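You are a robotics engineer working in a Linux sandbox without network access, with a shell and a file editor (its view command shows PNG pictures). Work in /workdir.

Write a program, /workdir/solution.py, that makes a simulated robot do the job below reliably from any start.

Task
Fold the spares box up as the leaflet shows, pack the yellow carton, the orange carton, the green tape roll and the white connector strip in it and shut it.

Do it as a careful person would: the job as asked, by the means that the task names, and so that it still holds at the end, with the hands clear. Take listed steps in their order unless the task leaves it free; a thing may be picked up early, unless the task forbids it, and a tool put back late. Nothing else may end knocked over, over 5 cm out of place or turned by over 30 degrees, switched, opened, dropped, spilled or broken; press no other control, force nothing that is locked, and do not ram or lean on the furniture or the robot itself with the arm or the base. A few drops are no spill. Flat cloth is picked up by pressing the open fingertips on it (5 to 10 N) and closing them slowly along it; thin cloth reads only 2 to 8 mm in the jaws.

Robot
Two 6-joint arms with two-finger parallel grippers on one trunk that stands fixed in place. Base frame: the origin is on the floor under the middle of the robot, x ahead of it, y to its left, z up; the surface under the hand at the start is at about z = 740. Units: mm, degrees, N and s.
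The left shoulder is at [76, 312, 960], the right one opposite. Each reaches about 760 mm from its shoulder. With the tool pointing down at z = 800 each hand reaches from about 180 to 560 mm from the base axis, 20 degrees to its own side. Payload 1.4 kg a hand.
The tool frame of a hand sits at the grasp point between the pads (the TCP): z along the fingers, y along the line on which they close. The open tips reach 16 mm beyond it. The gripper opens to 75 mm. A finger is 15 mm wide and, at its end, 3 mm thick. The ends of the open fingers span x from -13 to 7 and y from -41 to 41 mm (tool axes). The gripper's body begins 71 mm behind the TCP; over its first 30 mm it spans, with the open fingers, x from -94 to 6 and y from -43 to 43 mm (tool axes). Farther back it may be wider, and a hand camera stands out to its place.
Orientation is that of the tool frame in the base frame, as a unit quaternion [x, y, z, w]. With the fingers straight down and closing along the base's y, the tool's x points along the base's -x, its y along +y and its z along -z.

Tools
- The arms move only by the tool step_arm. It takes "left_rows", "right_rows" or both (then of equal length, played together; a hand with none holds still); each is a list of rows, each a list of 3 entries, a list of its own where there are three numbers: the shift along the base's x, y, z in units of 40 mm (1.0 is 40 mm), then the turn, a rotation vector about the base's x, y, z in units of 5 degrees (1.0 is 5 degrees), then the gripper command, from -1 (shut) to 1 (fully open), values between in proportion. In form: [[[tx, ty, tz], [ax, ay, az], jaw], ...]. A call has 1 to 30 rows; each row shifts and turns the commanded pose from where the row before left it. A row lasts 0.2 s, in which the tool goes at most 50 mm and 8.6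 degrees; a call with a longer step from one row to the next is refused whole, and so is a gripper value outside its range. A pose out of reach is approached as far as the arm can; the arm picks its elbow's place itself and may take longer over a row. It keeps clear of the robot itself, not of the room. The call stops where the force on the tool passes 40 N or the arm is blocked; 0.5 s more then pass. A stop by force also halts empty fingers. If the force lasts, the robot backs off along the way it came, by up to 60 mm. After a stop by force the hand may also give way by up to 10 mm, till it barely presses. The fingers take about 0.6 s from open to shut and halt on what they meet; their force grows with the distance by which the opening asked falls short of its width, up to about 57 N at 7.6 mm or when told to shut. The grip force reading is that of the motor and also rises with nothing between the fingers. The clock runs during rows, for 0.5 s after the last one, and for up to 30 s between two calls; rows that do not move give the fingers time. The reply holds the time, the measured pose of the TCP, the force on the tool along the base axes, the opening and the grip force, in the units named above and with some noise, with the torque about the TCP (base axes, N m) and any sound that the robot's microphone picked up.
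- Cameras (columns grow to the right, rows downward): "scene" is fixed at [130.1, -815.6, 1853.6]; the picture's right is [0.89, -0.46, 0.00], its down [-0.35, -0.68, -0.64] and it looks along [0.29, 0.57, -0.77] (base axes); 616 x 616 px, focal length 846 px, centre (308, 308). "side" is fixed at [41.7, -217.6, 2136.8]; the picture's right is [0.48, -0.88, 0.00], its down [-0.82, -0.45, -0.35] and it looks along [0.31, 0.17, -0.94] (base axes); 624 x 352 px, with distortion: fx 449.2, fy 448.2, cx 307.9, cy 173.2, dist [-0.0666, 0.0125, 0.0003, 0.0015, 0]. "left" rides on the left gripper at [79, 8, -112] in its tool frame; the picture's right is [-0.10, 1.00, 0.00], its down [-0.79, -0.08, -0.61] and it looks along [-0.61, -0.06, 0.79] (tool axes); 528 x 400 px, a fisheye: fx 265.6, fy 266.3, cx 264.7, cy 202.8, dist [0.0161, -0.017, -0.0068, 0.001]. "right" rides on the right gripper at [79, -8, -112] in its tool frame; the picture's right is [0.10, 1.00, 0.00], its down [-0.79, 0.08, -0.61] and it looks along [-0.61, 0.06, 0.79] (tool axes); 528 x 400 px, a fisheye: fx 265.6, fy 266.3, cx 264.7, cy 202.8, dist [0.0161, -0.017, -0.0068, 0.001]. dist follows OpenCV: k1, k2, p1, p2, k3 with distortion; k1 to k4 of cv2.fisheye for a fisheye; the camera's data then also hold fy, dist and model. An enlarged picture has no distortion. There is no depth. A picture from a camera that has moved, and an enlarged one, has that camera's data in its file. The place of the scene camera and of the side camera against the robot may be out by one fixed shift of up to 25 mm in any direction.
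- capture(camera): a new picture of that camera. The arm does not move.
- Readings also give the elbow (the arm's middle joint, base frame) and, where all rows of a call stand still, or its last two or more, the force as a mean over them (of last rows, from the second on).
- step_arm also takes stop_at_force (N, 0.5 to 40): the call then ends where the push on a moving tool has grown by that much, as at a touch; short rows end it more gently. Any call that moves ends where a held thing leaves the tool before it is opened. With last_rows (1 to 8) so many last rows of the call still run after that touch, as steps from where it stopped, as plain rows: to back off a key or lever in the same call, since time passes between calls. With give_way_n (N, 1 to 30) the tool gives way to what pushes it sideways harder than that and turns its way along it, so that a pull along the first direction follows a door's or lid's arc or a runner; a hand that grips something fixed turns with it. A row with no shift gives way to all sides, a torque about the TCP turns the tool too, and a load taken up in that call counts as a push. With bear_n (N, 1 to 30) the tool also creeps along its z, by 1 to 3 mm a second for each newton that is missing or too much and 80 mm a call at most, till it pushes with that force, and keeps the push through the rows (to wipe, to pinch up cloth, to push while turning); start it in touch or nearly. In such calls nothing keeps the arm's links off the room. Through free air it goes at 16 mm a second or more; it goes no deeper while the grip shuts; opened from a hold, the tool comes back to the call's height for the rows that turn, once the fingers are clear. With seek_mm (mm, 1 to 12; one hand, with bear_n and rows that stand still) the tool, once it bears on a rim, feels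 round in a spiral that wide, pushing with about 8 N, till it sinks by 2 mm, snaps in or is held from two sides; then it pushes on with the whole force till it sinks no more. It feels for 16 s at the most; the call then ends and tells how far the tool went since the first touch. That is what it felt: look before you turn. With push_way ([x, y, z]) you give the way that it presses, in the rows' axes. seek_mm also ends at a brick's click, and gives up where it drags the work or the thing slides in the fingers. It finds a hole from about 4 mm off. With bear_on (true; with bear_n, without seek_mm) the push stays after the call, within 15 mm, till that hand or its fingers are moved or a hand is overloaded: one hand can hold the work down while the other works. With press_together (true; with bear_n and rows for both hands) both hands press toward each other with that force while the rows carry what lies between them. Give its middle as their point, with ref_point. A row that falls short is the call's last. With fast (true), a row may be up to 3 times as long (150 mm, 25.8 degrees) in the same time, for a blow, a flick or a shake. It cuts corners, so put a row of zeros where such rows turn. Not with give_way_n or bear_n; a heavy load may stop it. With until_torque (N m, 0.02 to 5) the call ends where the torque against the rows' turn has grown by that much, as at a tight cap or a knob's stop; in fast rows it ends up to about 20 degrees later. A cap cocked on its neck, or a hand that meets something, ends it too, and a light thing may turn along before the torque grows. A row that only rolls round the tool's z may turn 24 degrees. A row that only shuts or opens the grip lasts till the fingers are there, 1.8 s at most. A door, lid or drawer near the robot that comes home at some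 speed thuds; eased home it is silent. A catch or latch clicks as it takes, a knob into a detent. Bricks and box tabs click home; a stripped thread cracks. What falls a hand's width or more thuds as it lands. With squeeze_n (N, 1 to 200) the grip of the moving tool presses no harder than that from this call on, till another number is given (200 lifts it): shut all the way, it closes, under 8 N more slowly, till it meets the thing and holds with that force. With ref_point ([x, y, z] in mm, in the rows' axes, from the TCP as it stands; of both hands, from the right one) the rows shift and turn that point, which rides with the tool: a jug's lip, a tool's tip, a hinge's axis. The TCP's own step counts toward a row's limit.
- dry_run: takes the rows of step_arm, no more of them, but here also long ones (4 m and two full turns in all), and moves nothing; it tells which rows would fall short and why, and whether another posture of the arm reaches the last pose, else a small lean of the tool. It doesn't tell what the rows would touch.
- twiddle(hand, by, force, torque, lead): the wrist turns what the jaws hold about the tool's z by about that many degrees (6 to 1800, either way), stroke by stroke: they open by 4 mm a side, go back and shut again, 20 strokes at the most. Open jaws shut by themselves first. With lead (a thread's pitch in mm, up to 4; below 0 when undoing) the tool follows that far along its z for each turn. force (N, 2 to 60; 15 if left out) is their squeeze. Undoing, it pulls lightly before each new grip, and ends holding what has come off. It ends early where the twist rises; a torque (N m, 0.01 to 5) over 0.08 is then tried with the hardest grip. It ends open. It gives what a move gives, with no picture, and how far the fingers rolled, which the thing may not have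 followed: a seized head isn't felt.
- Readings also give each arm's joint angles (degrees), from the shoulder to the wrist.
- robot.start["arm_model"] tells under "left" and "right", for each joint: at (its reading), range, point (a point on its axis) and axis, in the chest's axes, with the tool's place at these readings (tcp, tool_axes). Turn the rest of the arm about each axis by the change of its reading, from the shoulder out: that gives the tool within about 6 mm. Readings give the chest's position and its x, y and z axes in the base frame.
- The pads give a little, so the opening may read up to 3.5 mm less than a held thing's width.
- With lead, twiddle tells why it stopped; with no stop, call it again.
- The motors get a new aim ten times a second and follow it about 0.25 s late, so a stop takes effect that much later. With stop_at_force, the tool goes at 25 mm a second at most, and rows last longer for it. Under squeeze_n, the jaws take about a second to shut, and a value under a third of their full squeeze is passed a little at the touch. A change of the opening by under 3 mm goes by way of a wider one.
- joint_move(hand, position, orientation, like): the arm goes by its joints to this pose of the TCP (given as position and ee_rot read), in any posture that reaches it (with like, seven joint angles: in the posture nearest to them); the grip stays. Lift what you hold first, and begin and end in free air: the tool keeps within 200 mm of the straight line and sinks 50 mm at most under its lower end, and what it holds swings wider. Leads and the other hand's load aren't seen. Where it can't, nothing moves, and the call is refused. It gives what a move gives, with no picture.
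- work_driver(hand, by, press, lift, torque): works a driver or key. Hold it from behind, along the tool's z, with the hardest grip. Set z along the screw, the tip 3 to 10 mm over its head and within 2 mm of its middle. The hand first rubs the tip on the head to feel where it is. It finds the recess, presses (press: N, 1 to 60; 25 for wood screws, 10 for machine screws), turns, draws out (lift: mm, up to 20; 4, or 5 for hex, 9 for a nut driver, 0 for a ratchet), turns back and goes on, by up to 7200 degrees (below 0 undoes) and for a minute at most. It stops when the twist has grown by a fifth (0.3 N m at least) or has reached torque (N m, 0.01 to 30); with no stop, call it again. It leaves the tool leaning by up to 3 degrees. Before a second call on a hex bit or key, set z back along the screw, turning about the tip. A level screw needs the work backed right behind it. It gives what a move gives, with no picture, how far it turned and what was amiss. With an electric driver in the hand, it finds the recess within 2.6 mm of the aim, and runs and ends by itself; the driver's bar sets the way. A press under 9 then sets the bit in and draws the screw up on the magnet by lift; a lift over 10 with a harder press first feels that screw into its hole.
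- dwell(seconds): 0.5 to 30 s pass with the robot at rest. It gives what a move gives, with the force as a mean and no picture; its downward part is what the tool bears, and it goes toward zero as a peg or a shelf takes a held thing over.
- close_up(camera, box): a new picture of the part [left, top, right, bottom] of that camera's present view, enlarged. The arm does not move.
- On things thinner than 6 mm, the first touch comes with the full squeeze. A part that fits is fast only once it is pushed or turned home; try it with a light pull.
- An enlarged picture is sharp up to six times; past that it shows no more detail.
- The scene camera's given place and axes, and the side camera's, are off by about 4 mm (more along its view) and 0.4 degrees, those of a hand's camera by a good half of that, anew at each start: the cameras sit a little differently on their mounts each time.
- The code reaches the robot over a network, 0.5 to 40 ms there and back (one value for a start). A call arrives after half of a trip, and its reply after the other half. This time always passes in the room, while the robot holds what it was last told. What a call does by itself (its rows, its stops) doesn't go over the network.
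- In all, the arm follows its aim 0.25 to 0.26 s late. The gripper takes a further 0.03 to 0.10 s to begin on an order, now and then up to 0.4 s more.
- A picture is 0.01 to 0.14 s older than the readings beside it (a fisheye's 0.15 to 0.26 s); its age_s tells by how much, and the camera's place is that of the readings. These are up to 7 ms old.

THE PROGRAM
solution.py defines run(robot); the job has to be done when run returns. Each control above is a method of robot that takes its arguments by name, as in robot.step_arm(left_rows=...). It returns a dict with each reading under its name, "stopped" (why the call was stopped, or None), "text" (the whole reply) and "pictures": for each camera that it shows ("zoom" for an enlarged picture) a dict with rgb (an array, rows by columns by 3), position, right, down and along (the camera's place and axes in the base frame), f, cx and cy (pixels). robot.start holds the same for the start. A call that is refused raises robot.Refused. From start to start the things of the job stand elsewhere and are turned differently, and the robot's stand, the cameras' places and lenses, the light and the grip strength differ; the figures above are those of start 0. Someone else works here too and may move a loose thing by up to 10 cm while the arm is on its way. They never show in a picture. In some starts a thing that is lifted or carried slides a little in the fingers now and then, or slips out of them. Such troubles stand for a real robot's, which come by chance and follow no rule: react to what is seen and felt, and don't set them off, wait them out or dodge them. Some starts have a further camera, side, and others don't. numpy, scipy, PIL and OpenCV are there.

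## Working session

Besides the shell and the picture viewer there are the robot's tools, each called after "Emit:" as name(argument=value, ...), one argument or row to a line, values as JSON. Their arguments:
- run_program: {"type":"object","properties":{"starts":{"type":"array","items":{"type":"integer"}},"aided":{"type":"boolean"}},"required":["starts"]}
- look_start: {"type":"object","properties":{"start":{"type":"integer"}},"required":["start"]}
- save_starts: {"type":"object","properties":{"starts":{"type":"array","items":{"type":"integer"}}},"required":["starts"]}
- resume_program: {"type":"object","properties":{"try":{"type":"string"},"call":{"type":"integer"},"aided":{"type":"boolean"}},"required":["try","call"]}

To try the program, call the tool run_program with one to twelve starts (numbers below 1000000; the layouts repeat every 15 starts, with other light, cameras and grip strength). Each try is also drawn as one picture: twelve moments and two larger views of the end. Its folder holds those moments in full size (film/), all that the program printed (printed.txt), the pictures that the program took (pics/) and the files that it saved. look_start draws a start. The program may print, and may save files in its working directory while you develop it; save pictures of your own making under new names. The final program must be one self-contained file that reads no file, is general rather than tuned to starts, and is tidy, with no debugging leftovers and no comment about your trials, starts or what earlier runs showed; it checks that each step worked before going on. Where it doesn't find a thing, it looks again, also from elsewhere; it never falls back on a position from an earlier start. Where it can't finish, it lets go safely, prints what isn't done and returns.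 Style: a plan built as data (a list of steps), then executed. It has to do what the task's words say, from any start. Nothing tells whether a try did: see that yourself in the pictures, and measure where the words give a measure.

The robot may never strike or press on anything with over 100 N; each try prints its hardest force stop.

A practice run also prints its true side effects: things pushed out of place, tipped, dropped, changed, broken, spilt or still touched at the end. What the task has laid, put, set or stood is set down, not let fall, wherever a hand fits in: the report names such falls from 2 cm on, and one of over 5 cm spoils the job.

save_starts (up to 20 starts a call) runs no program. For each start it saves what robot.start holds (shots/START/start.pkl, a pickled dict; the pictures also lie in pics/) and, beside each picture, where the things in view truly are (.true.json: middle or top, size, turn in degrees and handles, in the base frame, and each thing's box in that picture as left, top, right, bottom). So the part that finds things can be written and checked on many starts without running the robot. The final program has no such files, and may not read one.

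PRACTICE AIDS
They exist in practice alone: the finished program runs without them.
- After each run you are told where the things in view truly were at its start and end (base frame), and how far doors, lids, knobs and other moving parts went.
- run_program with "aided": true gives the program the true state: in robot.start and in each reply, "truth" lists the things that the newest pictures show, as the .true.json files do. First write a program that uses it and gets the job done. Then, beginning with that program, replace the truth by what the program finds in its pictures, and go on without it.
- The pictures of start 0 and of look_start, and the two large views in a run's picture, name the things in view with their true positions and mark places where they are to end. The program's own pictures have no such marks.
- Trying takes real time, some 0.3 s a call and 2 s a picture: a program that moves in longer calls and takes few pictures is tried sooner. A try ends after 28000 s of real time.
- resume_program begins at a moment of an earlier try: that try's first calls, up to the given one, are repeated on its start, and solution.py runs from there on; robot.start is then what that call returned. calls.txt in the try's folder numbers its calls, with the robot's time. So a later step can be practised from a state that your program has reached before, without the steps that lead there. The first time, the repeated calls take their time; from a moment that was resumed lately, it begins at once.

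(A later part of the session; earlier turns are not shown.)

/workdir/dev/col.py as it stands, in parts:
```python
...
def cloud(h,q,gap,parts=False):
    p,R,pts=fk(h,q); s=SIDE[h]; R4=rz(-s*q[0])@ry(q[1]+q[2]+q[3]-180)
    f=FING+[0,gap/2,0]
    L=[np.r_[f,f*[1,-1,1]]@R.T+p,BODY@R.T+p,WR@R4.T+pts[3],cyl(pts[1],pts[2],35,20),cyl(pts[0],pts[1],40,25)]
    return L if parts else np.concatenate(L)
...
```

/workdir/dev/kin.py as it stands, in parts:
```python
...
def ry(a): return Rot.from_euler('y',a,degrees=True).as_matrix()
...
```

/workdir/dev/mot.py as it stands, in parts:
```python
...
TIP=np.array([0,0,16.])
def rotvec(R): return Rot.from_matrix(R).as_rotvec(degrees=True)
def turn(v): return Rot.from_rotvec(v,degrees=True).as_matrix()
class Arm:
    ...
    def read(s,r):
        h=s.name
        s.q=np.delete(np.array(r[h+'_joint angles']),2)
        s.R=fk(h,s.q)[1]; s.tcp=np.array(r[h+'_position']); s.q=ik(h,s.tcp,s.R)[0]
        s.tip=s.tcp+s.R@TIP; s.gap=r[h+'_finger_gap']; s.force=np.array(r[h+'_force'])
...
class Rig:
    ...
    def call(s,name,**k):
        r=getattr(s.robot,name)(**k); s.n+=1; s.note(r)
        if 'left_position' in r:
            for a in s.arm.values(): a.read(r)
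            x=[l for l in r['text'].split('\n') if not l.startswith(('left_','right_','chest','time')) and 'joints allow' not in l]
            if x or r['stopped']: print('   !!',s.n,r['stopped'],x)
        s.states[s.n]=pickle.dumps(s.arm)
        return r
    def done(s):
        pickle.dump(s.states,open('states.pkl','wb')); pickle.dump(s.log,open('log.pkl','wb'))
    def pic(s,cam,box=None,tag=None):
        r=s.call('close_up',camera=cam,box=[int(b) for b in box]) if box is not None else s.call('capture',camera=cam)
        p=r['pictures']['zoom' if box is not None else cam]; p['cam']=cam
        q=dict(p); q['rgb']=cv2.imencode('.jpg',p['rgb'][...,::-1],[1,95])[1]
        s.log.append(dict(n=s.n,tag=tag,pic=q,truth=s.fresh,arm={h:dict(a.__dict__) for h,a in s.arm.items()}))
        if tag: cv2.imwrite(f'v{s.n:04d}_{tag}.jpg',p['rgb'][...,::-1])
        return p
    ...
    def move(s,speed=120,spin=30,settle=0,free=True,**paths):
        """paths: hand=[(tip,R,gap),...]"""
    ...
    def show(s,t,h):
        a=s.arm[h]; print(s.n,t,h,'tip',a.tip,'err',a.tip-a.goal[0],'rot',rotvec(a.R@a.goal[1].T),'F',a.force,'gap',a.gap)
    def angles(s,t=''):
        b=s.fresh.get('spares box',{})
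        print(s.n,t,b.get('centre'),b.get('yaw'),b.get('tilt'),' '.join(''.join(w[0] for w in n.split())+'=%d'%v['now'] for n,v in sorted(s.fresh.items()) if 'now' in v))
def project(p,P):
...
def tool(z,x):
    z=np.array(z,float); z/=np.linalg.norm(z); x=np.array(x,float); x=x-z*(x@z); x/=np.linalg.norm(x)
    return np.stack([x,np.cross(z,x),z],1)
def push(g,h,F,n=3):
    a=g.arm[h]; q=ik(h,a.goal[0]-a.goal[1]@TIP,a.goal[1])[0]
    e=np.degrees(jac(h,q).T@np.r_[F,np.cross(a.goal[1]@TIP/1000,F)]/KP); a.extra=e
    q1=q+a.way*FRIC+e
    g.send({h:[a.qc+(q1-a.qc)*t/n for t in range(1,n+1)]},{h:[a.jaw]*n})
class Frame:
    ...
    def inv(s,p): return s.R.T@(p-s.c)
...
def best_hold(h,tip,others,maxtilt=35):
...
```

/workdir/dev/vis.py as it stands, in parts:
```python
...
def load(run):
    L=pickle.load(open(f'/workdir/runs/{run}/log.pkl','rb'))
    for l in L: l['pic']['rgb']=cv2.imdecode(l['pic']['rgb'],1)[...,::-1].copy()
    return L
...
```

View /workdir/dev/a.png

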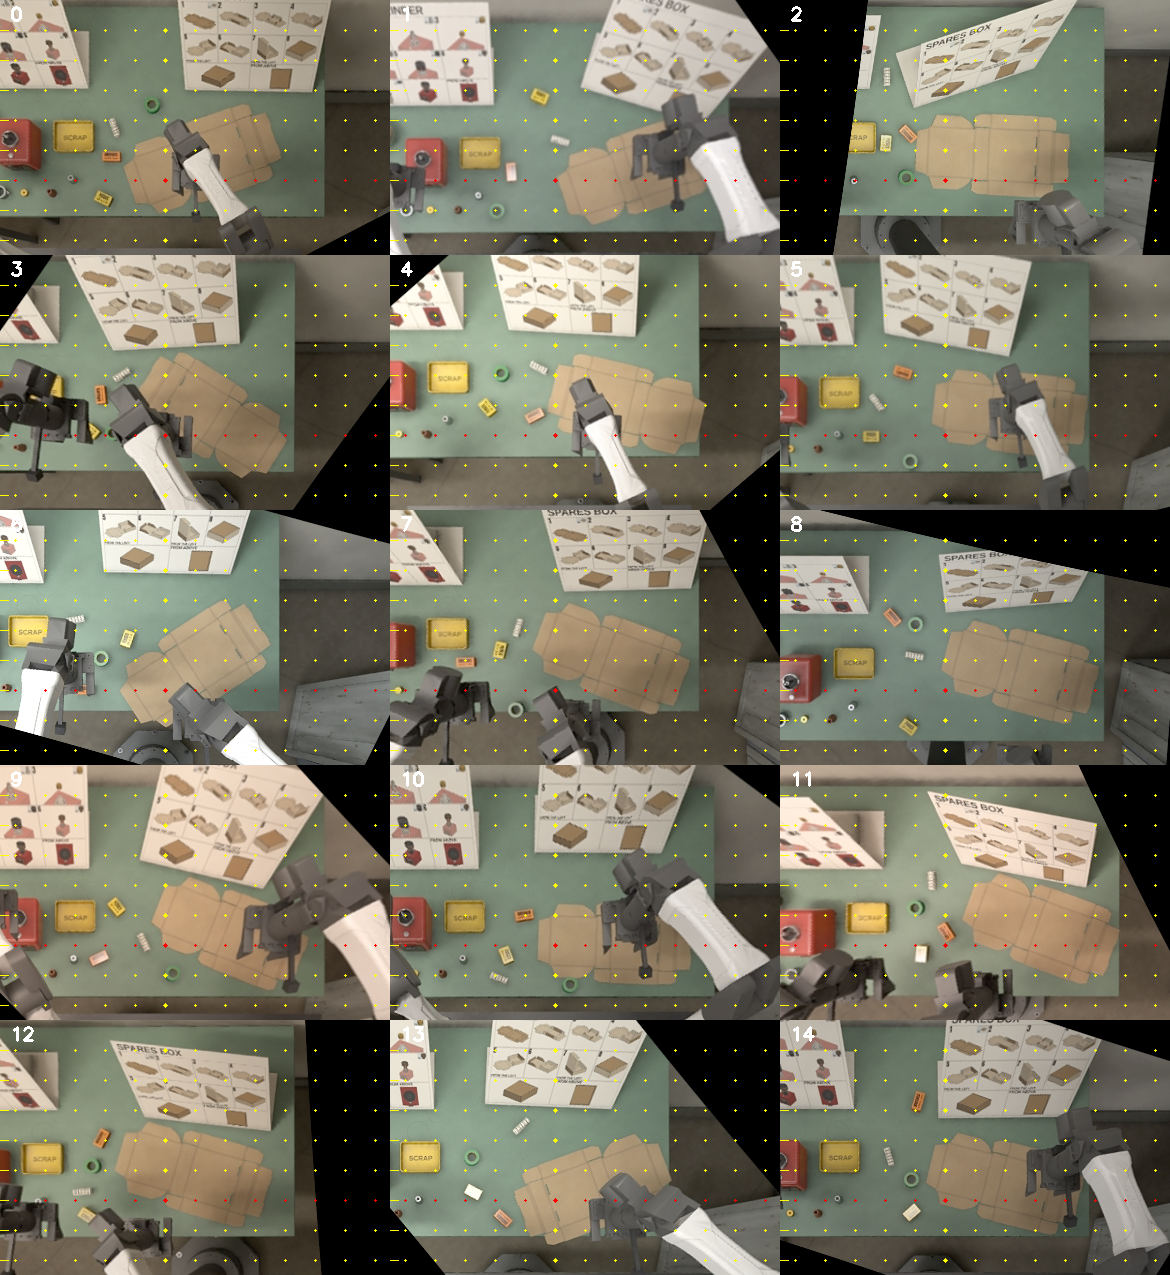

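```bash
cd /workdir; cat > solution.py <<'E'
import sys
sys.path.insert(0,'/workdir/dev')
from vis import *
def run(robot):
  g=Rig(robot); g.pic('scene'); B=Frame(g); L=g.arm['left']; a=g.arm['right']
  try:
    RL=rz(90)@DOWN; RL=turn([-15,0,0])@rz(0)@DOWN; RR=rz(0)@DOWN
    pl,pr=(40,-55),(20,230)
    g.move(right=[(B(*pr,80),RR,0)],speed=200,spin=40)
    g.move(left=[(np.array([380,200,930.]),RL,0),(B(*pl,80),RL,0)],speed=200,spin=40)
    g.move(left=[(B(*pl,15),RL,0)],right=[(B(*pr,15),RR,0)])
    g.move(left=[(B(*pl,-8),RL,0)],right=[(B(*pr,-8),RR,0)],free=False,speed=30)
    g.show('dn','left'); g.show('dn','right'); g.angles()
    C=Frame(g); C.c=np.array([368,-40,740.]); C.R=rz(180)
    g.move(left=[(C(*pl,-8),RL,0)],right=[(C(*pr,-8),RR,0)],free=False,speed=50)
    g.show('dr','left'); g.show('dr','right'); g.angles(); g.pic('scene',tag='s')
    g.move(right=[(C(*pr,80),RR,0)]); g.angles()
  finally: g.done()
E
python3 dev/mock.py 13 | tail -3
```

```text
6  [417.0, -60.0, 741.0] -160.0 0 fw=0 rbe=0 rfe=0 rs=0 wt=0
8  [417.0, -60.0, 741.0] -160.0 0 fw=0 rbe=0 rfe=0 rs=0 wt=0
MOCK OK
```

Emit:
run_program(
  starts=[13],
  aided=true,
)

```text
start 13: the program ran to its end; ended at 16 s after 8 calls; force stops 0; side effects: sb box is still touched; picture: runs/019_start13/film.png
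truly, at the start (base frame, mm): spares box middle [417.0, -60.0, 741.0], turned -160.0 degrees; yellow carton middle [424.0, 275.0, 749.0], turned 62.0 degrees; spares box inside top [417.0, -62.0, 743.0], turned -160.0 degrees; orange carton middle [338.0, 176.0, 749.0], turned 48.0 degrees; green tape roll middle [539.0, 280.0, 749.0], turned -80.0 degrees; white connector strip middle [645.0, 115.0, 748.0], turned 134.0 degrees; rusty burr middle [355.0, 525.0, 755.0], turned -90.0 degrees; brass thumb nut middle [355.0, 615.0, 747.0], turned -90.0 degrees; ring burr middle [355.0, 690.0, 752.0], turned -90.0 degrees; spares box right side middle [313.0, -98.0, 741.0], turned to 0.0 degrees (shut 90.0, open 0.0); spares box right front ear middle [276.0, 3.0, 741.0], turned to -0.0 degrees (shut 90.0, open 0.0); new burr middle [400.0, 455.0, 755.0], turned -90.0 degrees; coffee grinder middle [495.0, 615.0, 808.0], turned -90.0 degrees; spares box front wall middle [380.0, 39.0, 741.0], turned to -0.0 degrees (shut 90.0, open 0.0); spares box right back ear middle [349.0, -197.0, 741.0], turned to 0.0 degrees (shut 90.0, open 0.0); spares box wall top middle [371.0, 65.0, 741.0], turned to -0.0 degrees (shut 90.0, open 0.0)
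truly, at the end (base frame, mm): spares box middle [390.0, -53.0, 741.0], turned -168.0 degrees; yellow carton middle [424.0, 275.0, 749.0], turned 62.0 degrees; spares box inside top [390.0, -54.0, 743.0], turned -168.0 degrees; orange carton middle [338.0, 176.0, 749.0], turned 48.0 degrees; green tape roll middle [539.0, 280.0, 749.0], turned -80.0 degrees; white connector strip middle [645.0, 115.0, 748.0], turned 134.0 degrees; spares box front wall middle [367.0, 51.0, 742.0], turned to 0.0 degrees (shut 90.0, open 0.0); spares box wall top middle [362.0, 78.0, 742.0], turned to -0.0 degrees (shut 90.0, open 0.0); spares box right front ear middle [259.0, 29.0, 742.0], turned to 0.0 degrees (shut 90.0, open 0.0); spares box right lid wing middle [336.0, -278.0, 742.0], turned to 0.2 degrees (shut 90.0, open 0.0); spares box inner wall middle [356.0, 104.0, 742.0], turned to -0.0 degrees (shut 90.0, open 0.0); spares box right side middle [282.0, -76.0, 742.0], turned to 0.1 degrees (shut 90.0, open 0.0); spares box lid middle [434.0, -254.0, 741.0], turned to 0.0 degrees (shut 90.0, open 0.0); spares box right back ear middle [304.0, -179.0, 742.0], turned to 0.0 degrees (shut 90.0, open 0.0); spares box left front ear middle [475.0, 76.0, 742.0], turned to 0.0 degrees (shut 90.0, open 0.0); spares box lid flap middle [454.0, -348.0, 742.0], turned to 0.1 degrees (shut 90.0, open 0.0)
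truly, parts that move: spares box right side turns from 90 (shut) to 0 (open) degrees: 0 at the start, 0 to 0.1 on the way, 0.1 at the end; spares box right front ear turns from 90 (shut) to 0 (open) degrees: -0 at the start, -0 to -0 on the way, 0 at the end; spares box front wall turns from 90 (shut) to 0 (open) degrees: -0 at the start, -0 to -0 on the way, 0 at the end; spares box right back ear turns from 90 (shut) to 0 (open) degrees: 0 at the start, 0 to 0 on the way, 0 at the end; spares box wall top turns from 90 (shut) to 0 (open) degrees: -0 at the start, -0 to -0 on the way, -0 at the end; spares box lid turns from 90 (shut) to 0 (open) degrees: 0 at the start, 0 to 0 on the way, 0 at the end; spares box lid flap turns from 90 (shut) to 0 (open) degrees: 0 at the start, 0 to 0.1 on the way, 0.1 at the end; spares box right lid wing turns from 90 (shut) to 0 (open) degrees: 0 at the start, 0 to 0.2 on the way, 0.2 at the end
5 dn left tip [359.2 -21.7 745. ] err [-1.4  0.3 13. ] rot [-0.7  0.5  0.1] F [0.  1.5 8.9] gap 0.0
5 dn right tip [ 474.9 -282.3  741.3] err [-2.   0.7  9.3] rot [-0.   0.3  0.3] F [0.4 0.5 7.7] gap 0.2
5  [417.0, -60.0, 741.0] -160.0 0 bw=0 fw=0 iw=0 llw=0 l=0 lf=0 rfe=0 rlw=0 rs=0 wt=0
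6 dr left tip [340.3  -3.8 747.3] err [ 12.3 -18.8  15.3] rot [-4.6 -1.9 -0.3] F [ 6.  -6.2  1.6] gap 0.0
6 dr right tip [ 383.  -270.   742.7] err [35.   0.  10.7] rot [ 0.4 -7.  -0.2] F [ 8.1 -1.8  5.3] gap 0.2
6  [390.0, -53.0, 741.0] -168.0 0 bw=0 fw=0 iw=0 l=0 lf=0 rbe=0 rfe=0 rlw=0 rs=0 wt=0
8  [390.0, -53.0, 741.0] -168.0 0 fw=0 iw=0 lfe=0 l=0 lf=0 rbe=0 rfe=0 rlw=0 rs=0 wt=0
```

```bash
cd /workdir; cat > solution.py <<'E'
import sys
sys.path.insert(0,'/workdir/dev')
from vis import *
def run(robot):
  g=Rig(robot,('019_start13',6)); g.pic('scene'); B=Frame(g); L=g.arm['left']; a=g.arm['right']
  try:
    RL,RR=L.goal[1],a.goal[1]
    g.move(left=[(L.goal[0]+[-15,0,0],RL,0)],right=[(a.goal[0]+[-42,0,0],RR,0)],free=False,speed=50); g.angles()
    g.move(left=[(L.tip,RL,0)],right=[(a.tip,RR,0)]); g.angles()
    g.move(left=[(L.tip+[0,0,30],RL,0)],right=[(a.tip+[0,0,60],RR,0)]); g.angles(); B=Frame(g)
    RL=turn([-25,0,0])@DOWN
    g.move(left=[(B(10,-40,25),RL,0),(B(10,-40,0),RL,0)],speed=60); push(g,'left',[0,0,-14])
    R1=B.R@ry(35)@tool([0,0,-1],[0,1,0])
    g.move(right=[(B(170,20,60),R1),(B(170,20,-32),R1),(B(120,20,-32),R1)],spin=40,settle=2); g.angles(); g.pic('right',tag='r')
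    def sh(x): print(g.n,x,g.fresh['right side']['now'],B.inv(a.tip),a.qc-a.q,g.fresh['spares box']['centre'],g.fresh['spares box']['yaw'],g.fresh['spares box']['tilt'])
    cs=lambda th,r=36:B(86.5+r*np.cos(np.radians(th)),20,r*np.sin(np.radians(th)))
    for th in (-15,0,15,30,50,70,90):
        R=B.R@ry(35)@tool([0,0,-1],[0,1,0])
        g.move(right=[(cs(th),R)],speed=50); sh(th)
        g.move(right=[(cs(max(th-45,-45),42),R)],speed=50); sh('rel')
    g.pic('right',tag='r')
    for s in (2,20): g.call('dwell',seconds=s); sh('dw')
    for th in (105,120,135):
        g.move(right=[(cs(80),R),(cs(th),R)],speed=50); sh(th)
        g.move(right=[(cs(60,42),R)],speed=50); sh('rel')
    for s in (2,20): g.call('dwell',seconds=s); sh('dw')
    g.pic('right',tag='r');g.pic('scene',tag='s')
  finally: g.done()
E
python3 dev/mock.py 13 | tail -3
```

```text
38 dw 0.0 [107.1  19.8  36.6] [ 0.4 -1.5  1.1  1.   1.1  1. ] [417.0, -60.0, 741.0] -160.0 0
39 dw 0.0 [107.1  19.8  36.6] [ 0.4 -1.5  1.1  1.   1.1  1. ] [417.0, -60.0, 741.0] -160.0 0
MOCK OK
```

Emit:
resume_program(
  try="019_start13",
  call=6,
  aided=true,
)

```text
start 13: the program crashed; ended at 26 s after 7 calls; force stops 0; side effects: sb box is still touched; picture: runs/020_start13/film.png
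truly, at the start (base frame, mm): spares box middle [417.0, -60.0, 741.0], turned -160.0 degrees; yellow carton middle [424.0, 275.0, 749.0], turned 62.0 degrees; spares box inside top [417.0, -62.0, 743.0], turned -160.0 degrees; orange carton middle [338.0, 176.0, 749.0], turned 48.0 degrees; green tape roll middle [539.0, 280.0, 749.0], turned -80.0 degrees; white connector strip middle [645.0, 115.0, 748.0], turned 134.0 degrees; rusty burr middle [355.0, 525.0, 755.0], turned -90.0 degrees; brass thumb nut middle [355.0, 615.0, 747.0], turned -90.0 degrees; ring burr middle [355.0, 690.0, 752.0], turned -90.0 degrees; spares box right side middle [313.0, -98.0, 741.0], turned to 0.0 degrees (shut 90.0, open 0.0); spares box right front ear middle [276.0, 3.0, 741.0], turned to -0.0 degrees (shut 90.0, open 0.0); new burr middle [400.0, 455.0, 755.0], turned -90.0 degrees; coffee grinder middle [495.0, 615.0, 808.0], turned -90.0 degrees; spares box front wall middle [380.0, 39.0, 741.0], turned to -0.0 degrees (shut 90.0, open 0.0); spares box right back ear middle [349.0, -197.0, 741.0], turned to 0.0 degrees (shut 90.0, open 0.0); spares box wall top middle [371.0, 65.0, 741.0], turned to -0.0 degrees (shut 90.0, open 0.0)
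truly, at the end (base frame, mm): spares box middle [377.0, -52.0, 741.0], turned -171.0 degrees; yellow carton middle [424.0, 275.0, 749.0], turned 62.0 degrees; spares box inside top [377.0, -54.0, 743.0], turned -171.0 degrees; orange carton middle [338.0, 176.0, 749.0], turned 48.0 degrees; green tape roll middle [539.0, 280.0, 749.0], turned -80.0 degrees; white connector strip middle [645.0, 115.0, 748.0], turned 134.0 degrees; spares box front wall middle [361.0, 52.0, 741.0], turned to 0.0 degrees (shut 90.0, open 0.0); spares box wall top middle [356.0, 79.0, 742.0], turned to -0.0 degrees (shut 90.0, open 0.0); spares box right back ear middle [284.0, -174.0, 742.0], turned to 0.0 degrees (shut 90.0, open 0.0); spares box right side middle [268.0, -70.0, 742.0], turned to 0.1 degrees (shut 90.0, open 0.0); spares box inner wall middle [352.0, 106.0, 742.0], turned to -0.0 degrees (shut 90.0, open 0.0); spares box right front ear middle [251.0, 37.0, 742.0], turned to 0.0 degrees (shut 90.0, open 0.0); spares box left front ear middle [469.0, 71.0, 742.0], turned to 0.0 degrees (shut 90.0, open 0.0); spares box left side middle [486.0, -35.0, 742.0], turned to 0.1 degrees (shut 90.0, open 0.0); spares box back wall middle [393.0, -157.0, 742.0], turned to 0.0 degrees (shut 90.0, open 0.0); spares box right lid wing middle [310.0, -275.0, 742.0], turned to 0.2 degrees (shut 90.0, open 0.0)
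truly, parts that move: spares box right side turns from 90 (shut) to 0 (open) degrees: 0 at the start, 0 to 0.1 on the way, 0.1 at the end; spares box right front ear turns from 90 (shut) to 0 (open) degrees: -0 at the start, -0 to -0 on the way, 0 at the end; spares box front wall turns from 90 (shut) to 0 (open) degrees: -0 at the start, -0 to -0 on the way, 0 at the end; spares box right back ear turns from 90 (shut) to 0 (open) degrees: 0 at the start, 0 to 0 on the way, 0 at the end; spares box wall top turns from 90 (shut) to 0 (open) degrees: -0 at the start, -0 to -0 on the way, -0 at the end; spares box lid turns from 90 (shut) to 0 (open) degrees: 0 at the start, -0.1 to 0 on the way, -0 at the end; spares box lid flap turns from 90 (shut) to 0 (open) degrees: 0 at the start, 0 to 0.1 on the way, 0.1 at the end; spares box right lid wing turns from 90 (shut) to 0 (open) degrees: 0 at the start, 0 to 0.2 on the way, 0.2 at the end
8  [377.0, -52.0, 742.0] -171.0 0 bw=0 fw=0 iw=0 l=0 lf=0 rbe=0 rfe=0 rlw=0 rs=0 wt=0
9  [377.0, -52.0, 742.0] -171.0 0 bw=0 fw=0 iw=0 l=0 lf=0 rbe=0 rfe=0 rlw=0 rs=0 wt=0
10  [377.0, -52.0, 742.0] -171.0 0 bw=0 fw=0 iw=0 l=0 lf=0 rbe=0 rfe=0 rlw=0 rs=0 wt=0
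   !! 13 None ["right hand out of reach, approached as far as the arm can: row 13 (row 13: the arm would meet the robot's body; short by 12.0 mm and 6.0 degrees)"]
Traceback (most recent call last):
  File "solution.py", line 14, in run
    g.move(right=[(B(170,20,60),R1),(B(170,20,-32),R1),(B(120,20,-32),R1)],spin=40,settle=2); g.angles(); g.pic('right',tag='r')
    ~~~~~~^^^^^^^^^^^^^^^^^^^^^^^^^^^^^^^^^^^^^^^^^^^^^^^^^^^^^^^^^^^^^^^^^^^^^^^^^^^^^^^^^^
  File "/workdir/dev/mot.py", line 91, in move
    r=s.send(seq,jaws)
  File "/workdir/dev/mot.py", line 68, in send
    if 'out of reach' in r['text']: raise ValueError('short')
                                    ^^^^^^^^^^^^^^^^^^^^^^^^^
ValueError: short
```

```bash
cd /workdir; ls runs/020_start13/film; python3 - <<'E'
import cv2
im=cv2.imread('runs/020_start13/film.png'); print(im.shape)
E
```

```text
00_0s.png
01_7s.png
02_7s.png
03_14s.png
04_14s.png
05_14s.png
06_14s.png
07_19s.png
08_19s.png
09_26s.png
10_26s.png
11_26s.png
(1000, 1280, 3)
```

View /workdir/runs/020_start13/film.png

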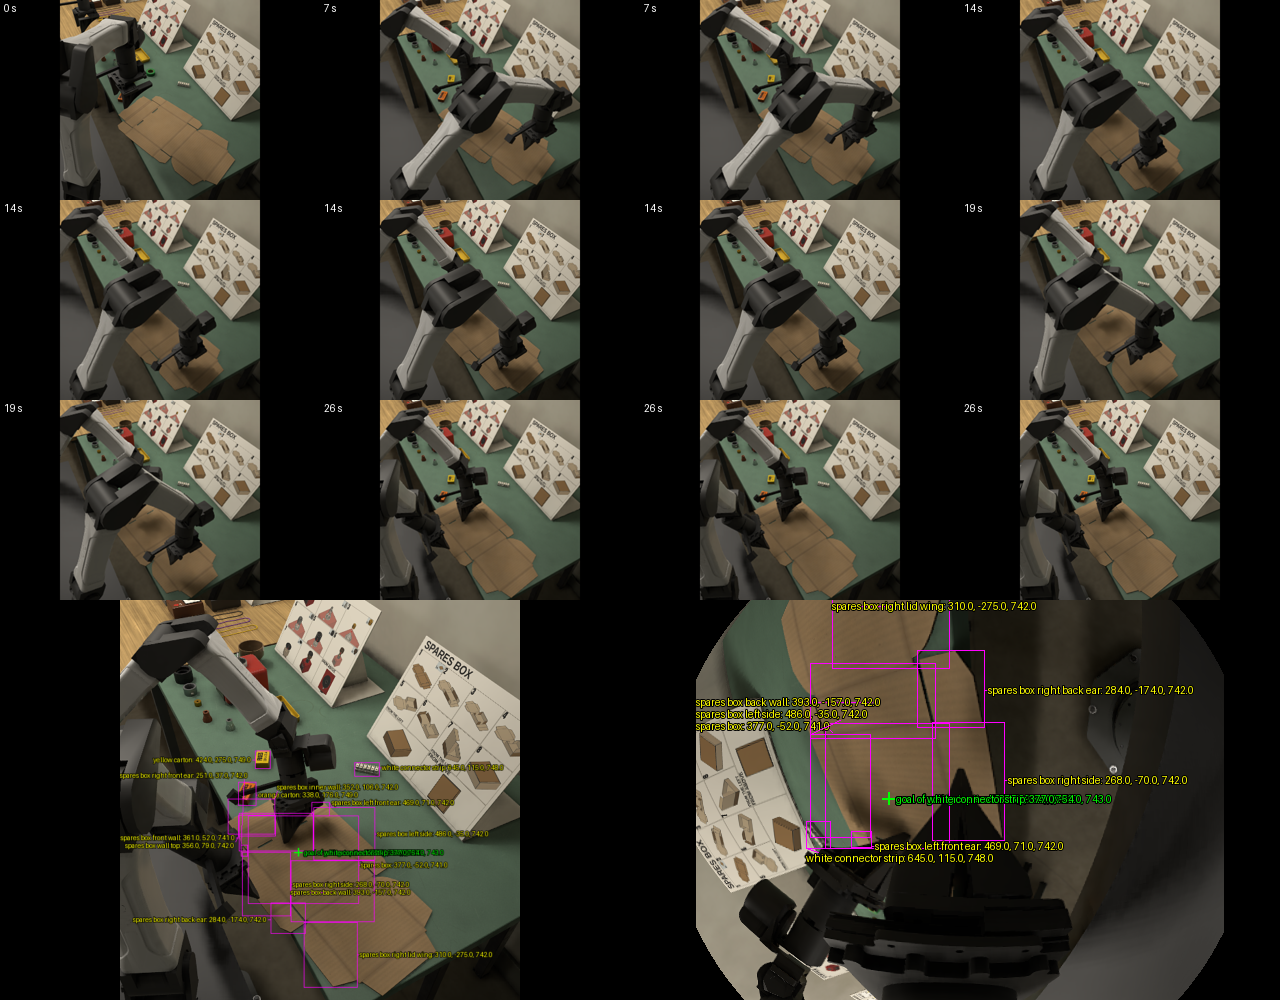

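```bash
cd /workdir; python3 - <<'E'
s=open('solution.py').read()
a=s.index("    RL,RR=L.goal"); b=s.index("    R1=B.R@ry(35)")
s=s[:a]+s[b:]
s=s.replace("('019_start13',6)","('020_start13',12)").replace('ry(35)','ry(20)').replace('B(170,20,60)','B(145,20,60)').replace('B(170,20,-32)','B(145,20,-25)').replace('B(120,20,-32)','B(115,20,-25)')
s=s.replace("for th in (-15,0,15,30,50,70,90):","for th in (0,30,60,90):").replace("r=36","r=30")
open('solution.py','w').write(s)
E
python3 dev/mock.py 13 | tail -1
```

```text
Traceback (most recent call last):
  File "/workdir/dev/mock.py", line 32, in <module>
    runpy.run_path('/workdir/solution.py')['run'](Mock(int(sys.argv[1]) if not res else int(res[0].split('start')[1]),res)); print('MOCK OK')
    ~~~~~~~~~~~~~~~~~~~~~~~~~~~~~~~~~~~~~~~~~~~~~^^^^^^^^^^^^^^^^^^^^^^^^^^^^^^^^^^^^^^^^^^^^^^^^^^^^^^^^^^^^^^^^^^^^^^^^^^
  File "/workdir/solution.py", line 8, in run
    g.move(right=[(B(145,20,60),R1),(B(145,20,-25),R1),(B(115,20,-25),R1)],spin=40,settle=2); g.angles(); g.pic('right',tag='r')
    ~~~~~~^^^^^^^^^^^^^^^^^^^^^^^^^^^^^^^^^^^^^^^^^^^^^^^^^^^^^^^^^^^^^^^^^^^^^^^^^^^^^^^^^^
  File "/workdir/dev/mot.py", line 91, in move
    r=s.send(seq,jaws)
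  File "/workdir/dev/mot.py", line 64, in send
    if c<4: raise ValueError(f'arms meet {c}')
            ^^^^^^^^^^^^^^^^^^^^^^^^^^^^^^^^^^
ValueError: arms meet 3.5068427076056317
```

Emit:
resume_program(
  try="020_start13",
  call=12,
  aided=true,
)

```text
start 13: the program crashed; ended at 23 s after 1 calls; force stops 0; side effects: sb box is still touched; picture: runs/021_start13/film.png
truly, at the start (base frame, mm): spares box middle [417.0, -60.0, 741.0], turned -160.0 degrees; yellow carton middle [424.0, 275.0, 749.0], turned 62.0 degrees; spares box inside top [417.0, -62.0, 743.0], turned -160.0 degrees; orange carton middle [338.0, 176.0, 749.0], turned 48.0 degrees; green tape roll middle [539.0, 280.0, 749.0], turned -80.0 degrees; white connector strip middle [645.0, 115.0, 748.0], turned 134.0 degrees; rusty burr middle [355.0, 525.0, 755.0], turned -90.0 degrees; brass thumb nut middle [355.0, 615.0, 747.0], turned -90.0 degrees; ring burr middle [355.0, 690.0, 752.0], turned -90.0 degrees; spares box right side middle [313.0, -98.0, 741.0], turned to 0.0 degrees (shut 90.0, open 0.0); spares box right front ear middle [276.0, 3.0, 741.0], turned to -0.0 degrees (shut 90.0, open 0.0); new burr middle [400.0, 455.0, 755.0], turned -90.0 degrees; coffee grinder middle [495.0, 615.0, 808.0], turned -90.0 degrees; spares box front wall middle [380.0, 39.0, 741.0], turned to -0.0 degrees (shut 90.0, open 0.0); spares box right back ear middle [349.0, -197.0, 741.0], turned to 0.0 degrees (shut 90.0, open 0.0); spares box wall top middle [371.0, 65.0, 741.0], turned to -0.0 degrees (shut 90.0, open 0.0)
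truly, at the end (base frame, mm): spares box middle [377.0, -52.0, 741.0], turned -171.0 degrees; yellow carton middle [424.0, 275.0, 749.0], turned 62.0 degrees; spares box inside top [377.0, -54.0, 743.0], turned -171.0 degrees; orange carton middle [338.0, 176.0, 749.0], turned 48.0 degrees; green tape roll middle [539.0, 280.0, 749.0], turned -80.0 degrees; white connector strip middle [645.0, 115.0, 748.0], turned 134.0 degrees; spares box front wall middle [361.0, 52.0, 741.0], turned to 0.0 degrees (shut 90.0, open 0.0); spares box wall top middle [356.0, 79.0, 742.0], turned to -0.0 degrees (shut 90.0, open 0.0); spares box right lid wing middle [310.0, -275.0, 742.0], turned to 0.2 degrees (shut 90.0, open 0.0); spares box lid middle [409.0, -256.0, 742.0], turned to -0.0 degrees (shut 90.0, open 0.0); spares box inner wall middle [352.0, 106.0, 742.0], turned to -0.0 degrees (shut 90.0, open 0.0); spares box right front ear middle [251.0, 37.0, 742.0], turned to 0.0 degrees (shut 90.0, open 0.0); spares box right side middle [268.0, -70.0, 742.0], turned to 0.1 degrees (shut 90.0, open 0.0); spares box left front ear middle [469.0, 71.0, 742.0], turned to 0.0 degrees (shut 90.0, open 0.0); spares box left side middle [486.0, -35.0, 742.0], turned to 0.1 degrees (shut 90.0, open 0.0); spares box lid flap middle [424.0, -351.0, 742.0], turned to 0.1 degrees (shut 90.0, open 0.0)
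truly, parts that move: spares box right side turns from 90 (shut) to 0 (open) degrees: 0 at the start, 0 to 0.1 on the way, 0.1 at the end; spares box right front ear turns from 90 (shut) to 0 (open) degrees: -0 at the start, -0 to -0 on the way, 0 at the end; spares box front wall turns from 90 (shut) to 0 (open) degrees: -0 at the start, -0 to -0 on the way, 0 at the end; spares box right back ear turns from 90 (shut) to 0 (open) degrees: 0 at the start, 0 to 0 on the way, 0 at the end; spares box wall top turns from 90 (shut) to 0 (open) degrees: -0 at the start, -0 to -0 on the way, -0 at the end; spares box right lid wing turns from 90 (shut) to 0 (open) degrees: 0.2 at the start, 0.2 to 0.2 on the way, 0.2 at the end; spares box lid turns from 90 (shut) to 0 (open) degrees: 0 at the start, -0.1 to 0 on the way, -0 at the end; spares box inner wall turns from 90 (shut) to 0 (open) degrees: -0 at the start, -0 to -0 on the way, -0 at the end
Traceback (most recent call last):
  File "solution.py", line 8, in run
    g.move(right=[(B(145,20,60),R1),(B(145,20,-25),R1),(B(115,20,-25),R1)],spin=40,settle=2); g.angles(); g.pic('right',tag='r')
    ~~~~~~^^^^^^^^^^^^^^^^^^^^^^^^^^^^^^^^^^^^^^^^^^^^^^^^^^^^^^^^^^^^^^^^^^^^^^^^^^^^^^^^^^
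  File "/workdir/dev/mot.py", line 91, in move
    r=s.send(seq,jaws)
  File "/workdir/dev/mot.py", line 64, in send
    if c<4: raise ValueError(f'arms meet {c}')
            ^^^^^^^^^^^^^^^^^^^^^^^^^^^^^^^^^^
ValueError: arms meet 2.0624131626903384
```

```bash
cd /workdir; python3 - <<'E'
s=open('solution.py').read()
s=s.replace("('020_start13',12)","('020_start13',10)")
s=s.replace("    g.move(right=[(B(145,20,60),R1)","""    RL=best_hold('left',B(-30,-50,0),[(B(60,20,25),R1,0),(B(120,20,25),R1,0)])
    g.move(left=[(B(-30,-50,25),RL,0),(B(-30,-50,0),RL,0)],speed=60); push(g,'left',[0,0,-14])
    g.move(right=[(B(145,20,60),R1)""")
open('solution.py','w').write(s)
E
python3 dev/mock.py 13 | tail -1
```

```text
MOCK OK
```

Emit:
resume_program(
  try="020_start13",
  call=10,
  aided=true,
)

```text
start 13: the program crashed; ended at 28 s after 4 calls; force stops 0; side effects: sb box is still touched; picture: runs/022_start13/film.png
truly, at the start (base frame, mm): spares box middle [417.0, -60.0, 741.0], turned -160.0 degrees; yellow carton middle [424.0, 275.0, 749.0], turned 62.0 degrees; spares box inside top [417.0, -62.0, 743.0], turned -160.0 degrees; orange carton middle [338.0, 176.0, 749.0], turned 48.0 degrees; green tape roll middle [539.0, 280.0, 749.0], turned -80.0 degrees; white connector strip middle [645.0, 115.0, 748.0], turned 134.0 degrees; rusty burr middle [355.0, 525.0, 755.0], turned -90.0 degrees; brass thumb nut middle [355.0, 615.0, 747.0], turned -90.0 degrees; ring burr middle [355.0, 690.0, 752.0], turned -90.0 degrees; spares box right side middle [313.0, -98.0, 741.0], turned to 0.0 degrees (shut 90.0, open 0.0); spares box right front ear middle [276.0, 3.0, 741.0], turned to -0.0 degrees (shut 90.0, open 0.0); new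 burr middle [400.0, 455.0, 755.0], turned -90.0 degrees; coffee grinder middle [495.0, 615.0, 808.0], turned -90.0 degrees; spares box front wall middle [380.0, 39.0, 741.0], turned to -0.0 degrees (shut 90.0, open 0.0); spares box right back ear middle [349.0, -197.0, 741.0], turned to 0.0 degrees (shut 90.0, open 0.0); spares box wall top middle [371.0, 65.0, 741.0], turned to -0.0 degrees (shut 90.0, open 0.0)
truly, at the end (base frame, mm): spares box middle [377.0, -52.0, 741.0], turned -171.0 degrees; yellow carton middle [424.0, 275.0, 749.0], turned 62.0 degrees; spares box inside top [377.0, -54.0, 743.0], turned -171.0 degrees; orange carton middle [338.0, 176.0, 749.0], turned 48.0 degrees; green tape roll middle [539.0, 280.0, 749.0], turned -80.0 degrees; white connector strip middle [645.0, 115.0, 748.0], turned 134.0 degrees; spares box front wall middle [360.0, 52.0, 742.0], turned to 0.0 degrees (shut 90.0, open 0.0); spares box wall top middle [356.0, 79.0, 742.0], turned to -0.0 degrees (shut 90.0, open 0.0); spares box right side middle [268.0, -69.0, 742.0], turned to 0.1 degrees (shut 90.0, open 0.0); spares box left front ear middle [469.0, 71.0, 742.0], turned to 0.0 degrees (shut 90.0, open 0.0); spares box left side middle [486.0, -35.0, 742.0], turned to 0.1 degrees (shut 90.0, open 0.0); spares box inner wall middle [352.0, 106.0, 742.0], turned to -0.0 degrees (shut 90.0, open 0.0); spares box right back ear middle [284.0, -173.0, 742.0], turned to 0.0 degrees (shut 90.0, open 0.0); spares box right front ear middle [251.0, 37.0, 742.0], turned to 0.0 degrees (shut 90.0, open 0.0); spares box back wall middle [393.0, -157.0, 742.0], turned to 0.0 degrees (shut 90.0, open 0.0); spares box left back ear middle [502.0, -139.0, 742.0], turned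 to 0.1 degrees (shut 90.0, open 0.0)
truly, parts that move: spares box right side turns from 90 (shut) to 0 (open) degrees: 0 at the start, 0 to 0.1 on the way, 0.1 at the end; spares box right front ear turns from 90 (shut) to 0 (open) degrees: -0 at the start, -0 to -0 on the way, 0 at the end; spares box front wall turns from 90 (shut) to 0 (open) degrees: -0 at the start, -0 to -0 on the way, 0 at the end; spares box right back ear turns from 90 (shut) to 0 (open) degrees: 0 at the start, 0 to 0 on the way, 0 at the end; spares box wall top turns from 90 (shut) to 0 (open) degrees: -0 at the start, -0 to -0 on the way, -0 at the end; spares box right lid wing turns from 90 (shut) to 0 (open) degrees: 0.2 at the start, 0.2 to 0.2 on the way, 0.2 at the end; spares box lid turns from 90 (shut) to 0 (open) degrees: 0 at the start, -0.1 to 0 on the way, -0.1 at the end; spares box inner wall turns from 90 (shut) to 0 (open) degrees: -0 at the start, -0 to -0 on the way, -0 at the end
hold (np.float64(48.72727085257708), np.float64(59.9897634820515), -20, 10, -30)
   !! 14 None ["right hand out of reach, approached as far as the arm can: row 15 (row 15: the arm would meet the robot's body; short by 5.0 mm and 2.0 degrees)"]
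Traceback (most recent call last):
  File "solution.py", line 10, in run
    g.move(right=[(B(145,20,60),R1),(B(145,20,-25),R1),(B(115,20,-25),R1)],spin=40,settle=2); g.angles(); g.pic('right',tag='r')
    ~~~~~~^^^^^^^^^^^^^^^^^^^^^^^^^^^^^^^^^^^^^^^^^^^^^^^^^^^^^^^^^^^^^^^^^^^^^^^^^^^^^^^^^^
  File "/workdir/dev/mot.py", line 91, in move
    r=s.send(seq,jaws)
  File "/workdir/dev/mot.py", line 68, in send
    if 'out of reach' in r['text']: raise ValueError('short')
                                    ^^^^^^^^^^^^^^^^^^^^^^^^^
ValueError: short
```

```bash
cd /workdir; cat > dev/t.py <<'E'
import sys; sys.path.insert(0,'/workdir/dev')
from vis import *
st=pickle.load(open('shots/13/start.pkl','rb')); p=st['pictures']['side']
from scipy.optimize import least_squares
for px in [(1560,195),(1150,616),(1678,275),(1440,600)]:
    u=np.array([px[0]-616,px[1]])*352/616
    print([least_squares(lambda x:project(p,[*x,z])-u,[100,0]).x for z in (893,)])
for run,n in (('020_start13',13),('022_start13',14)):
    a=pickle.loads(pickle.load(open(f'runs/{run}/states.pkl','rb'))[n])['right']
    print(a.tip)
c=np.array([377,-52,740.]);R=rz(-171)
for t,tip in ((35,[170,20,-32]),(35,[170,20,-9]),(35,[153,20,-32]),(20,[145,20,-25]),(20,[130,20,-25]),(20,[145,20,-4])):
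    R1=R@ry(t)@tool([0,0,-1],[0,1,0]); q=ik('right',c+R@tip-R1@TIP,R1)[0]
    print(t,tip,q,[P[P[:,0].argmin()] for P in cloud('right',q,0,True)[1:3]])
E
python3 dev/t.py
```

```text
[array([  71.3, -435.6])]
[array([171.4, 365.4])]
[array([-121.7, -435.8])]
[array([-86.9, 133.6])]
[ 239.8 -138.8  797.4]
[239.2 -99.5 799.5]
35 [170, 20, -32] [ 79.6  34.6 148.7 -16.3 122.7 -23.3] [array([ 59.6, -78.5, 868.3]), array([  58.7, -113.6,  933.7])]
35 [170, 20, -9] [ 79.6  27.7 149.2 -10.  122.7 -23.3] [array([ 59.6, -78.5, 891.3]), array([  58.7, -113.6,  956.7])]
35 [153, 20, -32] [ 75.7  35.  147.9 -18.3 121.8 -27.7] [array([ 76.4, -75.8, 868.3]), array([  72. , -110.9,  931.6])]
20 [145, 20, -25] [ 65.6  29.1 141.4  -1.8 106.6 -35. ] [array([130.2, -67.3, 908.1]), array([117.1, -89.2, 964.2])]
20 [130, 20, -25] [ 63.   30.  139.5  -1.6 106.1 -37.7] [array([145. , -64.9, 908.1]), array([130.2, -85.4, 963.5])]
20 [145, 20, -4] [ 65.6  24.  141.1   3.6 106.6 -35. ] [array([130.2, -67.3, 929.1]), array([117.1, -89.2, 985.2])]
```

```bash
cd /workdir; cat > dev/t.py <<'E'
import sys; sys.path.insert(0,'/workdir/dev')
from vis import *
for run,n in (('020_start13',13),('022_start13',14)):
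    a=pickle.loads(pickle.load(open(f'runs/{run}/states.pkl','rb'))[n])['right']
    print(a.tip,a.q,[P[P[:,0].argmin()] for P in cloud('right',a.q,0,True)], fk('right',a.q)[2])
ims=[]
for s in (0,2,8,13,6,11):
    st=pickle.load(open(f'shots/{s}/start.pkl','rb')); p=st['pictures']['side']; print(s,p['position'],st['pictures']['scene']['position'],p.get('model'))
    im=(255*(p['rgb']/255)**.5).astype('u1'); ims.append(im)
    for z,c in((893,(255,0,0)),):
        P=np.array([[x,y,z] for x in (0,100) for y in range(-400,401,100)]); 
        for u in project(p,P): cv2.circle(im,(int(u[0]),int(u[1])),1,c,-1)
cv2.imwrite('dev/a.png',np.vstack([np.hstack(ims[i:i+2]) for i in (0,2,4)])[...,::-1])
E
python3 dev/t.py
```

```text
[ 239.8 -138.8  797.4] [ 64.2   6.8 145.5  16.1 116.4 -15.8] [array([ 181.1, -139.4,  856.5]), array([120.3, -83.4, 976.4]), array([ 109.2, -117.6, 1038.2]), array([  49. , -251. , 1211.7]), array([  28.8, -280.5,  961.9])] [array([  68.7, -282. ,  960. ]), array([  82.3, -253.9, 1222.1]), array([ 154.9, -103.5, 1033.1]), array([161.3, -90.1, 960.6])]
[239.2 -99.5 799.5] [ 64.6  10.4 137.6  21.1 106.6 -33.9] [array([180.5, -11.9, 867.4]), array([134.3, -68.3, 993. ]), array([ 121.1,  -90.1, 1049.3]), array([  56.1, -235.5, 1208.4]), array([  28.8, -279.7,  962.8])] [array([  68.6, -281.9,  960. ]), array([  89. , -239. , 1219.7]), array([ 166.7,  -75.8, 1043.8]), array([172.7, -63.2, 971.1])]
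0 [  41.7 -217.6 2136.8] [ 130.1 -815.6 1853.6] radial
2 [ 580.1  376.9 1776.4] [ 410.7 -564.8 1633.2] radial
8 [ 674.2  -30.4 1846.6] [ 289.6 -640.3 1623.8] radial
13 [ 210.2  309.4 1842.5] [ 123.1 -614.3 1526.2] radial
6 [ 336.5  106.9 1767.1] [ 278.5 -539.5 1579.9] radial
11 [ 568.1 -484.3 1729.5] [-142.2 -724.5 1393.6] radial
```

View /workdir/dev/a.png

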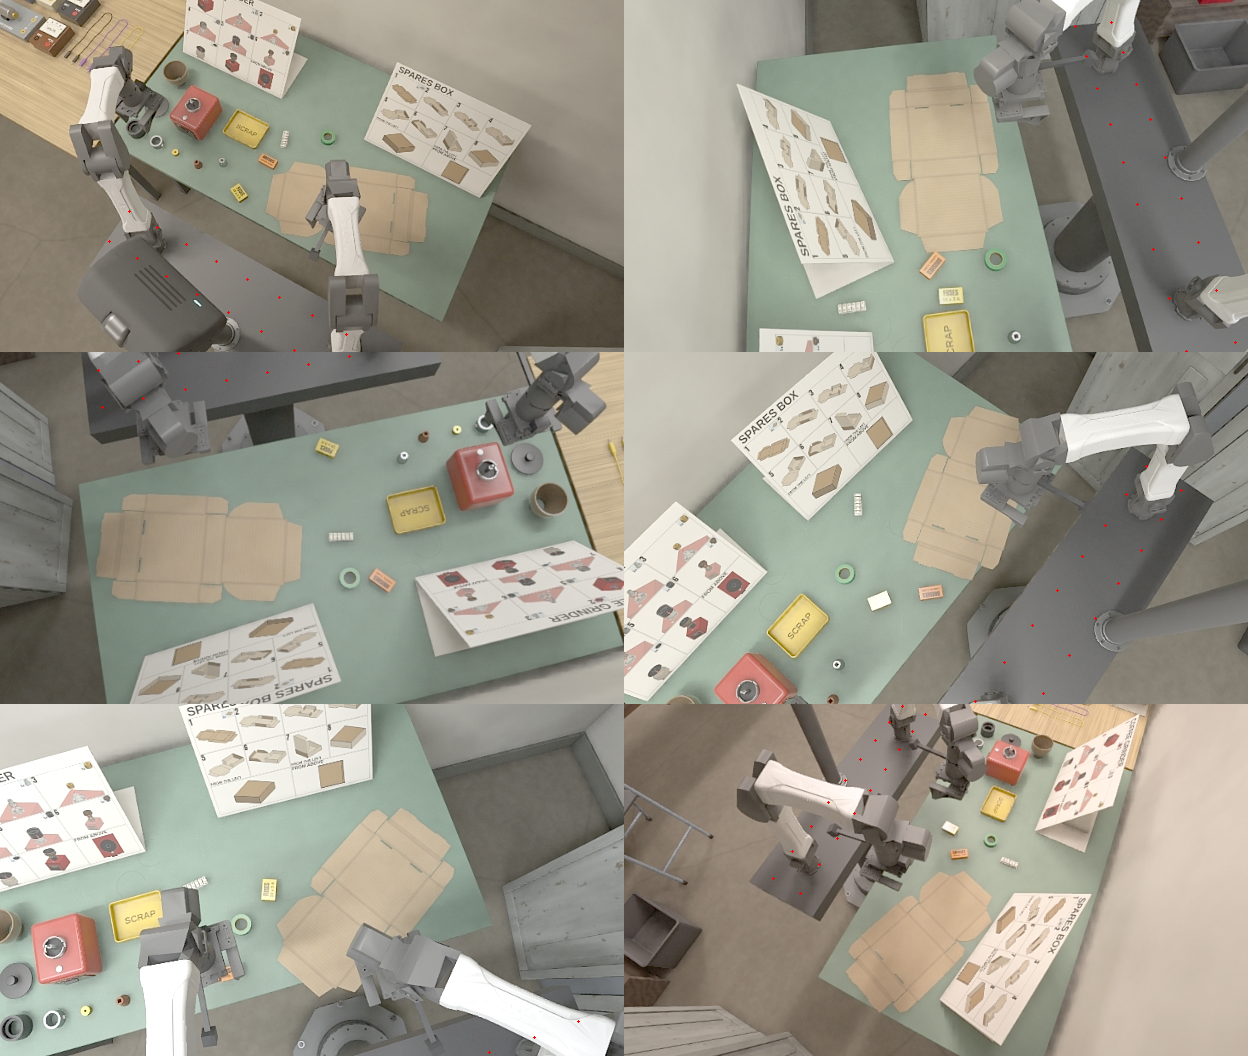

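```bash
cd /workdir; cat >> dev/col.py <<'E'
def shelf(h,q,gap):
    P=np.concatenate(cloud(h,q,gap,True)[:3]); return np.hypot(np.maximum(P[:,0]-160,0),np.maximum(abs(P[:,2]-868)-25,0)).min()
E
python3 - <<'E'
s=open('/workdir/dev/mot.py').read()
s=s.replace("            if c<4: raise ValueError(f'arms meet {c}')\n","            if c<4: raise ValueError(f'arms meet {c}')\n            for h in x:\n                if shelf(h,x[h],s.arm[h].gap)<8: raise ValueError('shelf')\n")
open('/workdir/dev/mot.py','w').write(s)
E
cat > dev/t.py <<'E'
import sys; sys.path.insert(0,'/workdir/dev')
from vis import *
for run,n in (('020_start13',13),('022_start13',14)):
    a=pickle.loads(pickle.load(open(f'runs/{run}/states.pkl','rb'))[n])['right']; print(shelf('right',a.q,0))
E
python3 dev/t.py
cat > solution.py <<'E'
import sys
sys.path.insert(0,'/workdir/dev')
from vis import *
def run(robot):
  g=Rig(robot,('022_start13',13)); g.pic('scene'); B=Frame(g); L=g.arm['left']; a=g.arm['right']
  try:
    R=B.R@ry(5)@tool([0,0,-1],[0,1,0])
    g.move(right=[(B(145,20,60),R),(B(145,20,-18),R)],spin=40,settle=2)
    def sh(x): print(g.n,x,g.fresh['right side']['now'],B.inv(a.tip),a.qc-a.q,g.fresh['spares box']['centre'],g.fresh['spares box']['yaw'],g.fresh['spares box']['tilt'])
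    cs=lambda th,r=48:B(90+r*np.cos(np.radians(th)),20,48*np.sin(np.radians(th))-18)
    g.move(right=[(cs(0,25),R)],free=False); sh(0)
    g.move(right=[(cs(t,25),R) for t in (10,20,30)],free=False,speed=40); sh(30)
    g.move(right=[(cs(30,70),R)]); sh('rel')
    for th in (30,60,90):
        g.move(right=[(cs(th),R)],speed=50); sh(th)
        g.move(right=[(cs(max(th-45,25),55),R)],speed=50); sh('rel')
    g.pic('right',tag='r')
    for s in (2,20): g.call('dwell',seconds=s); sh('dw')
    for th in (100,110,125):
        g.move(right=[(cs(80),R),(cs(th),R)],speed=50); sh(th)
        g.move(right=[(cs(80),R),(cs(50),R)],speed=50); sh('rel')
    for s in (2,20): g.call('dwell',seconds=s); sh('dw')
    g.pic('right',tag='r');g.pic('scene',tag='s')
  finally: g.done()
E
python3 dev/mock.py 13 | tail -1
```

```text
0.0
0.0Traceback (most recent call last):
  File "/workdir/dev/mock.py", line 32, in <module>
    runpy.run_path('/workdir/solution.py')['run'](Mock(int(sys.argv[1]) if not res else int(res[0].split('start')[1]),res)); print('MOCK OK')
    ~~~~~~~~~~~~~~~~~~~~~~~~~~~~~~~~~~~~~~~~~~~~~^^^^^^^^^^^^^^^^^^^^^^^^^^^^^^^^^^^^^^^^^^^^^^^^^^^^^^^^^^^^^^^^^^^^^^^^^^
  File "/workdir/solution.py", line 8, in run
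    g.move(right=[(B(145,20,60),R),(B(145,20,-18),R)],spin=40,settle=2)
    ~~~~~~^^^^^^^^^^^^^^^^^^^^^^^^^^^^^^^^^^^^^^^^^^^^^^^^^^^^^^^^^^^^^
  File "/workdir/dev/mot.py", line 93, in move
    r=s.send(seq,jaws)
  File "/workdir/dev/mot.py", line 66, in send
    if shelf(h,x[h],s.arm[h].gap)<8: raise ValueError('shelf')
                                     ^^^^^^^^^^^^^^^^^^^^^^^^^
ValueError: shelf
```

```bash
cd /workdir; cp solution.py dev/exp_fold.py; cat > solution.py <<'E'
import sys,re
sys.path.insert(0,'/workdir/dev')
from vis import *
def run(robot):
  g=Rig(robot); a=g.arm['right']; out=[]
  for yaw,t in ((90,0),(90,20),(90,-20),(0,0),(140,0),(45,0)):
    for z in (725,760,800):
      R=ry(-t)@rz(yaw)@DOWN; p=np.array([320,-60,z])-R@TIP
      rows=[[((p-a.tcp)/40).tolist(),(rotvec(R@a.R.T)/5).tolist(),-1]]+[[[-.15,0,0],[0,0,0],-1]]*29
      r=robot.dry_run(right_rows=rows); m=re.search(r'row (\d+)[^;]*body',r['text'])
      if not out: print(r['text'])
      out.append(r['text'])
      k=re.search(r'rows? (\d+)',r['text'])
      if k:
        k=int(k[1]); q=ik('right',p-[6*(k-1),0,0],R)[0]; P=np.concatenate(cloud('right',q,0,True)[:3])
        print(yaw,t,z,'x',320-6*(k-1),bool(m),[int(P[(P[:,2]>w)&(P[:,2]<w+20),0].min(initial=999)) for w in range(800,920,20)])
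E
```

```text
(no output)
```

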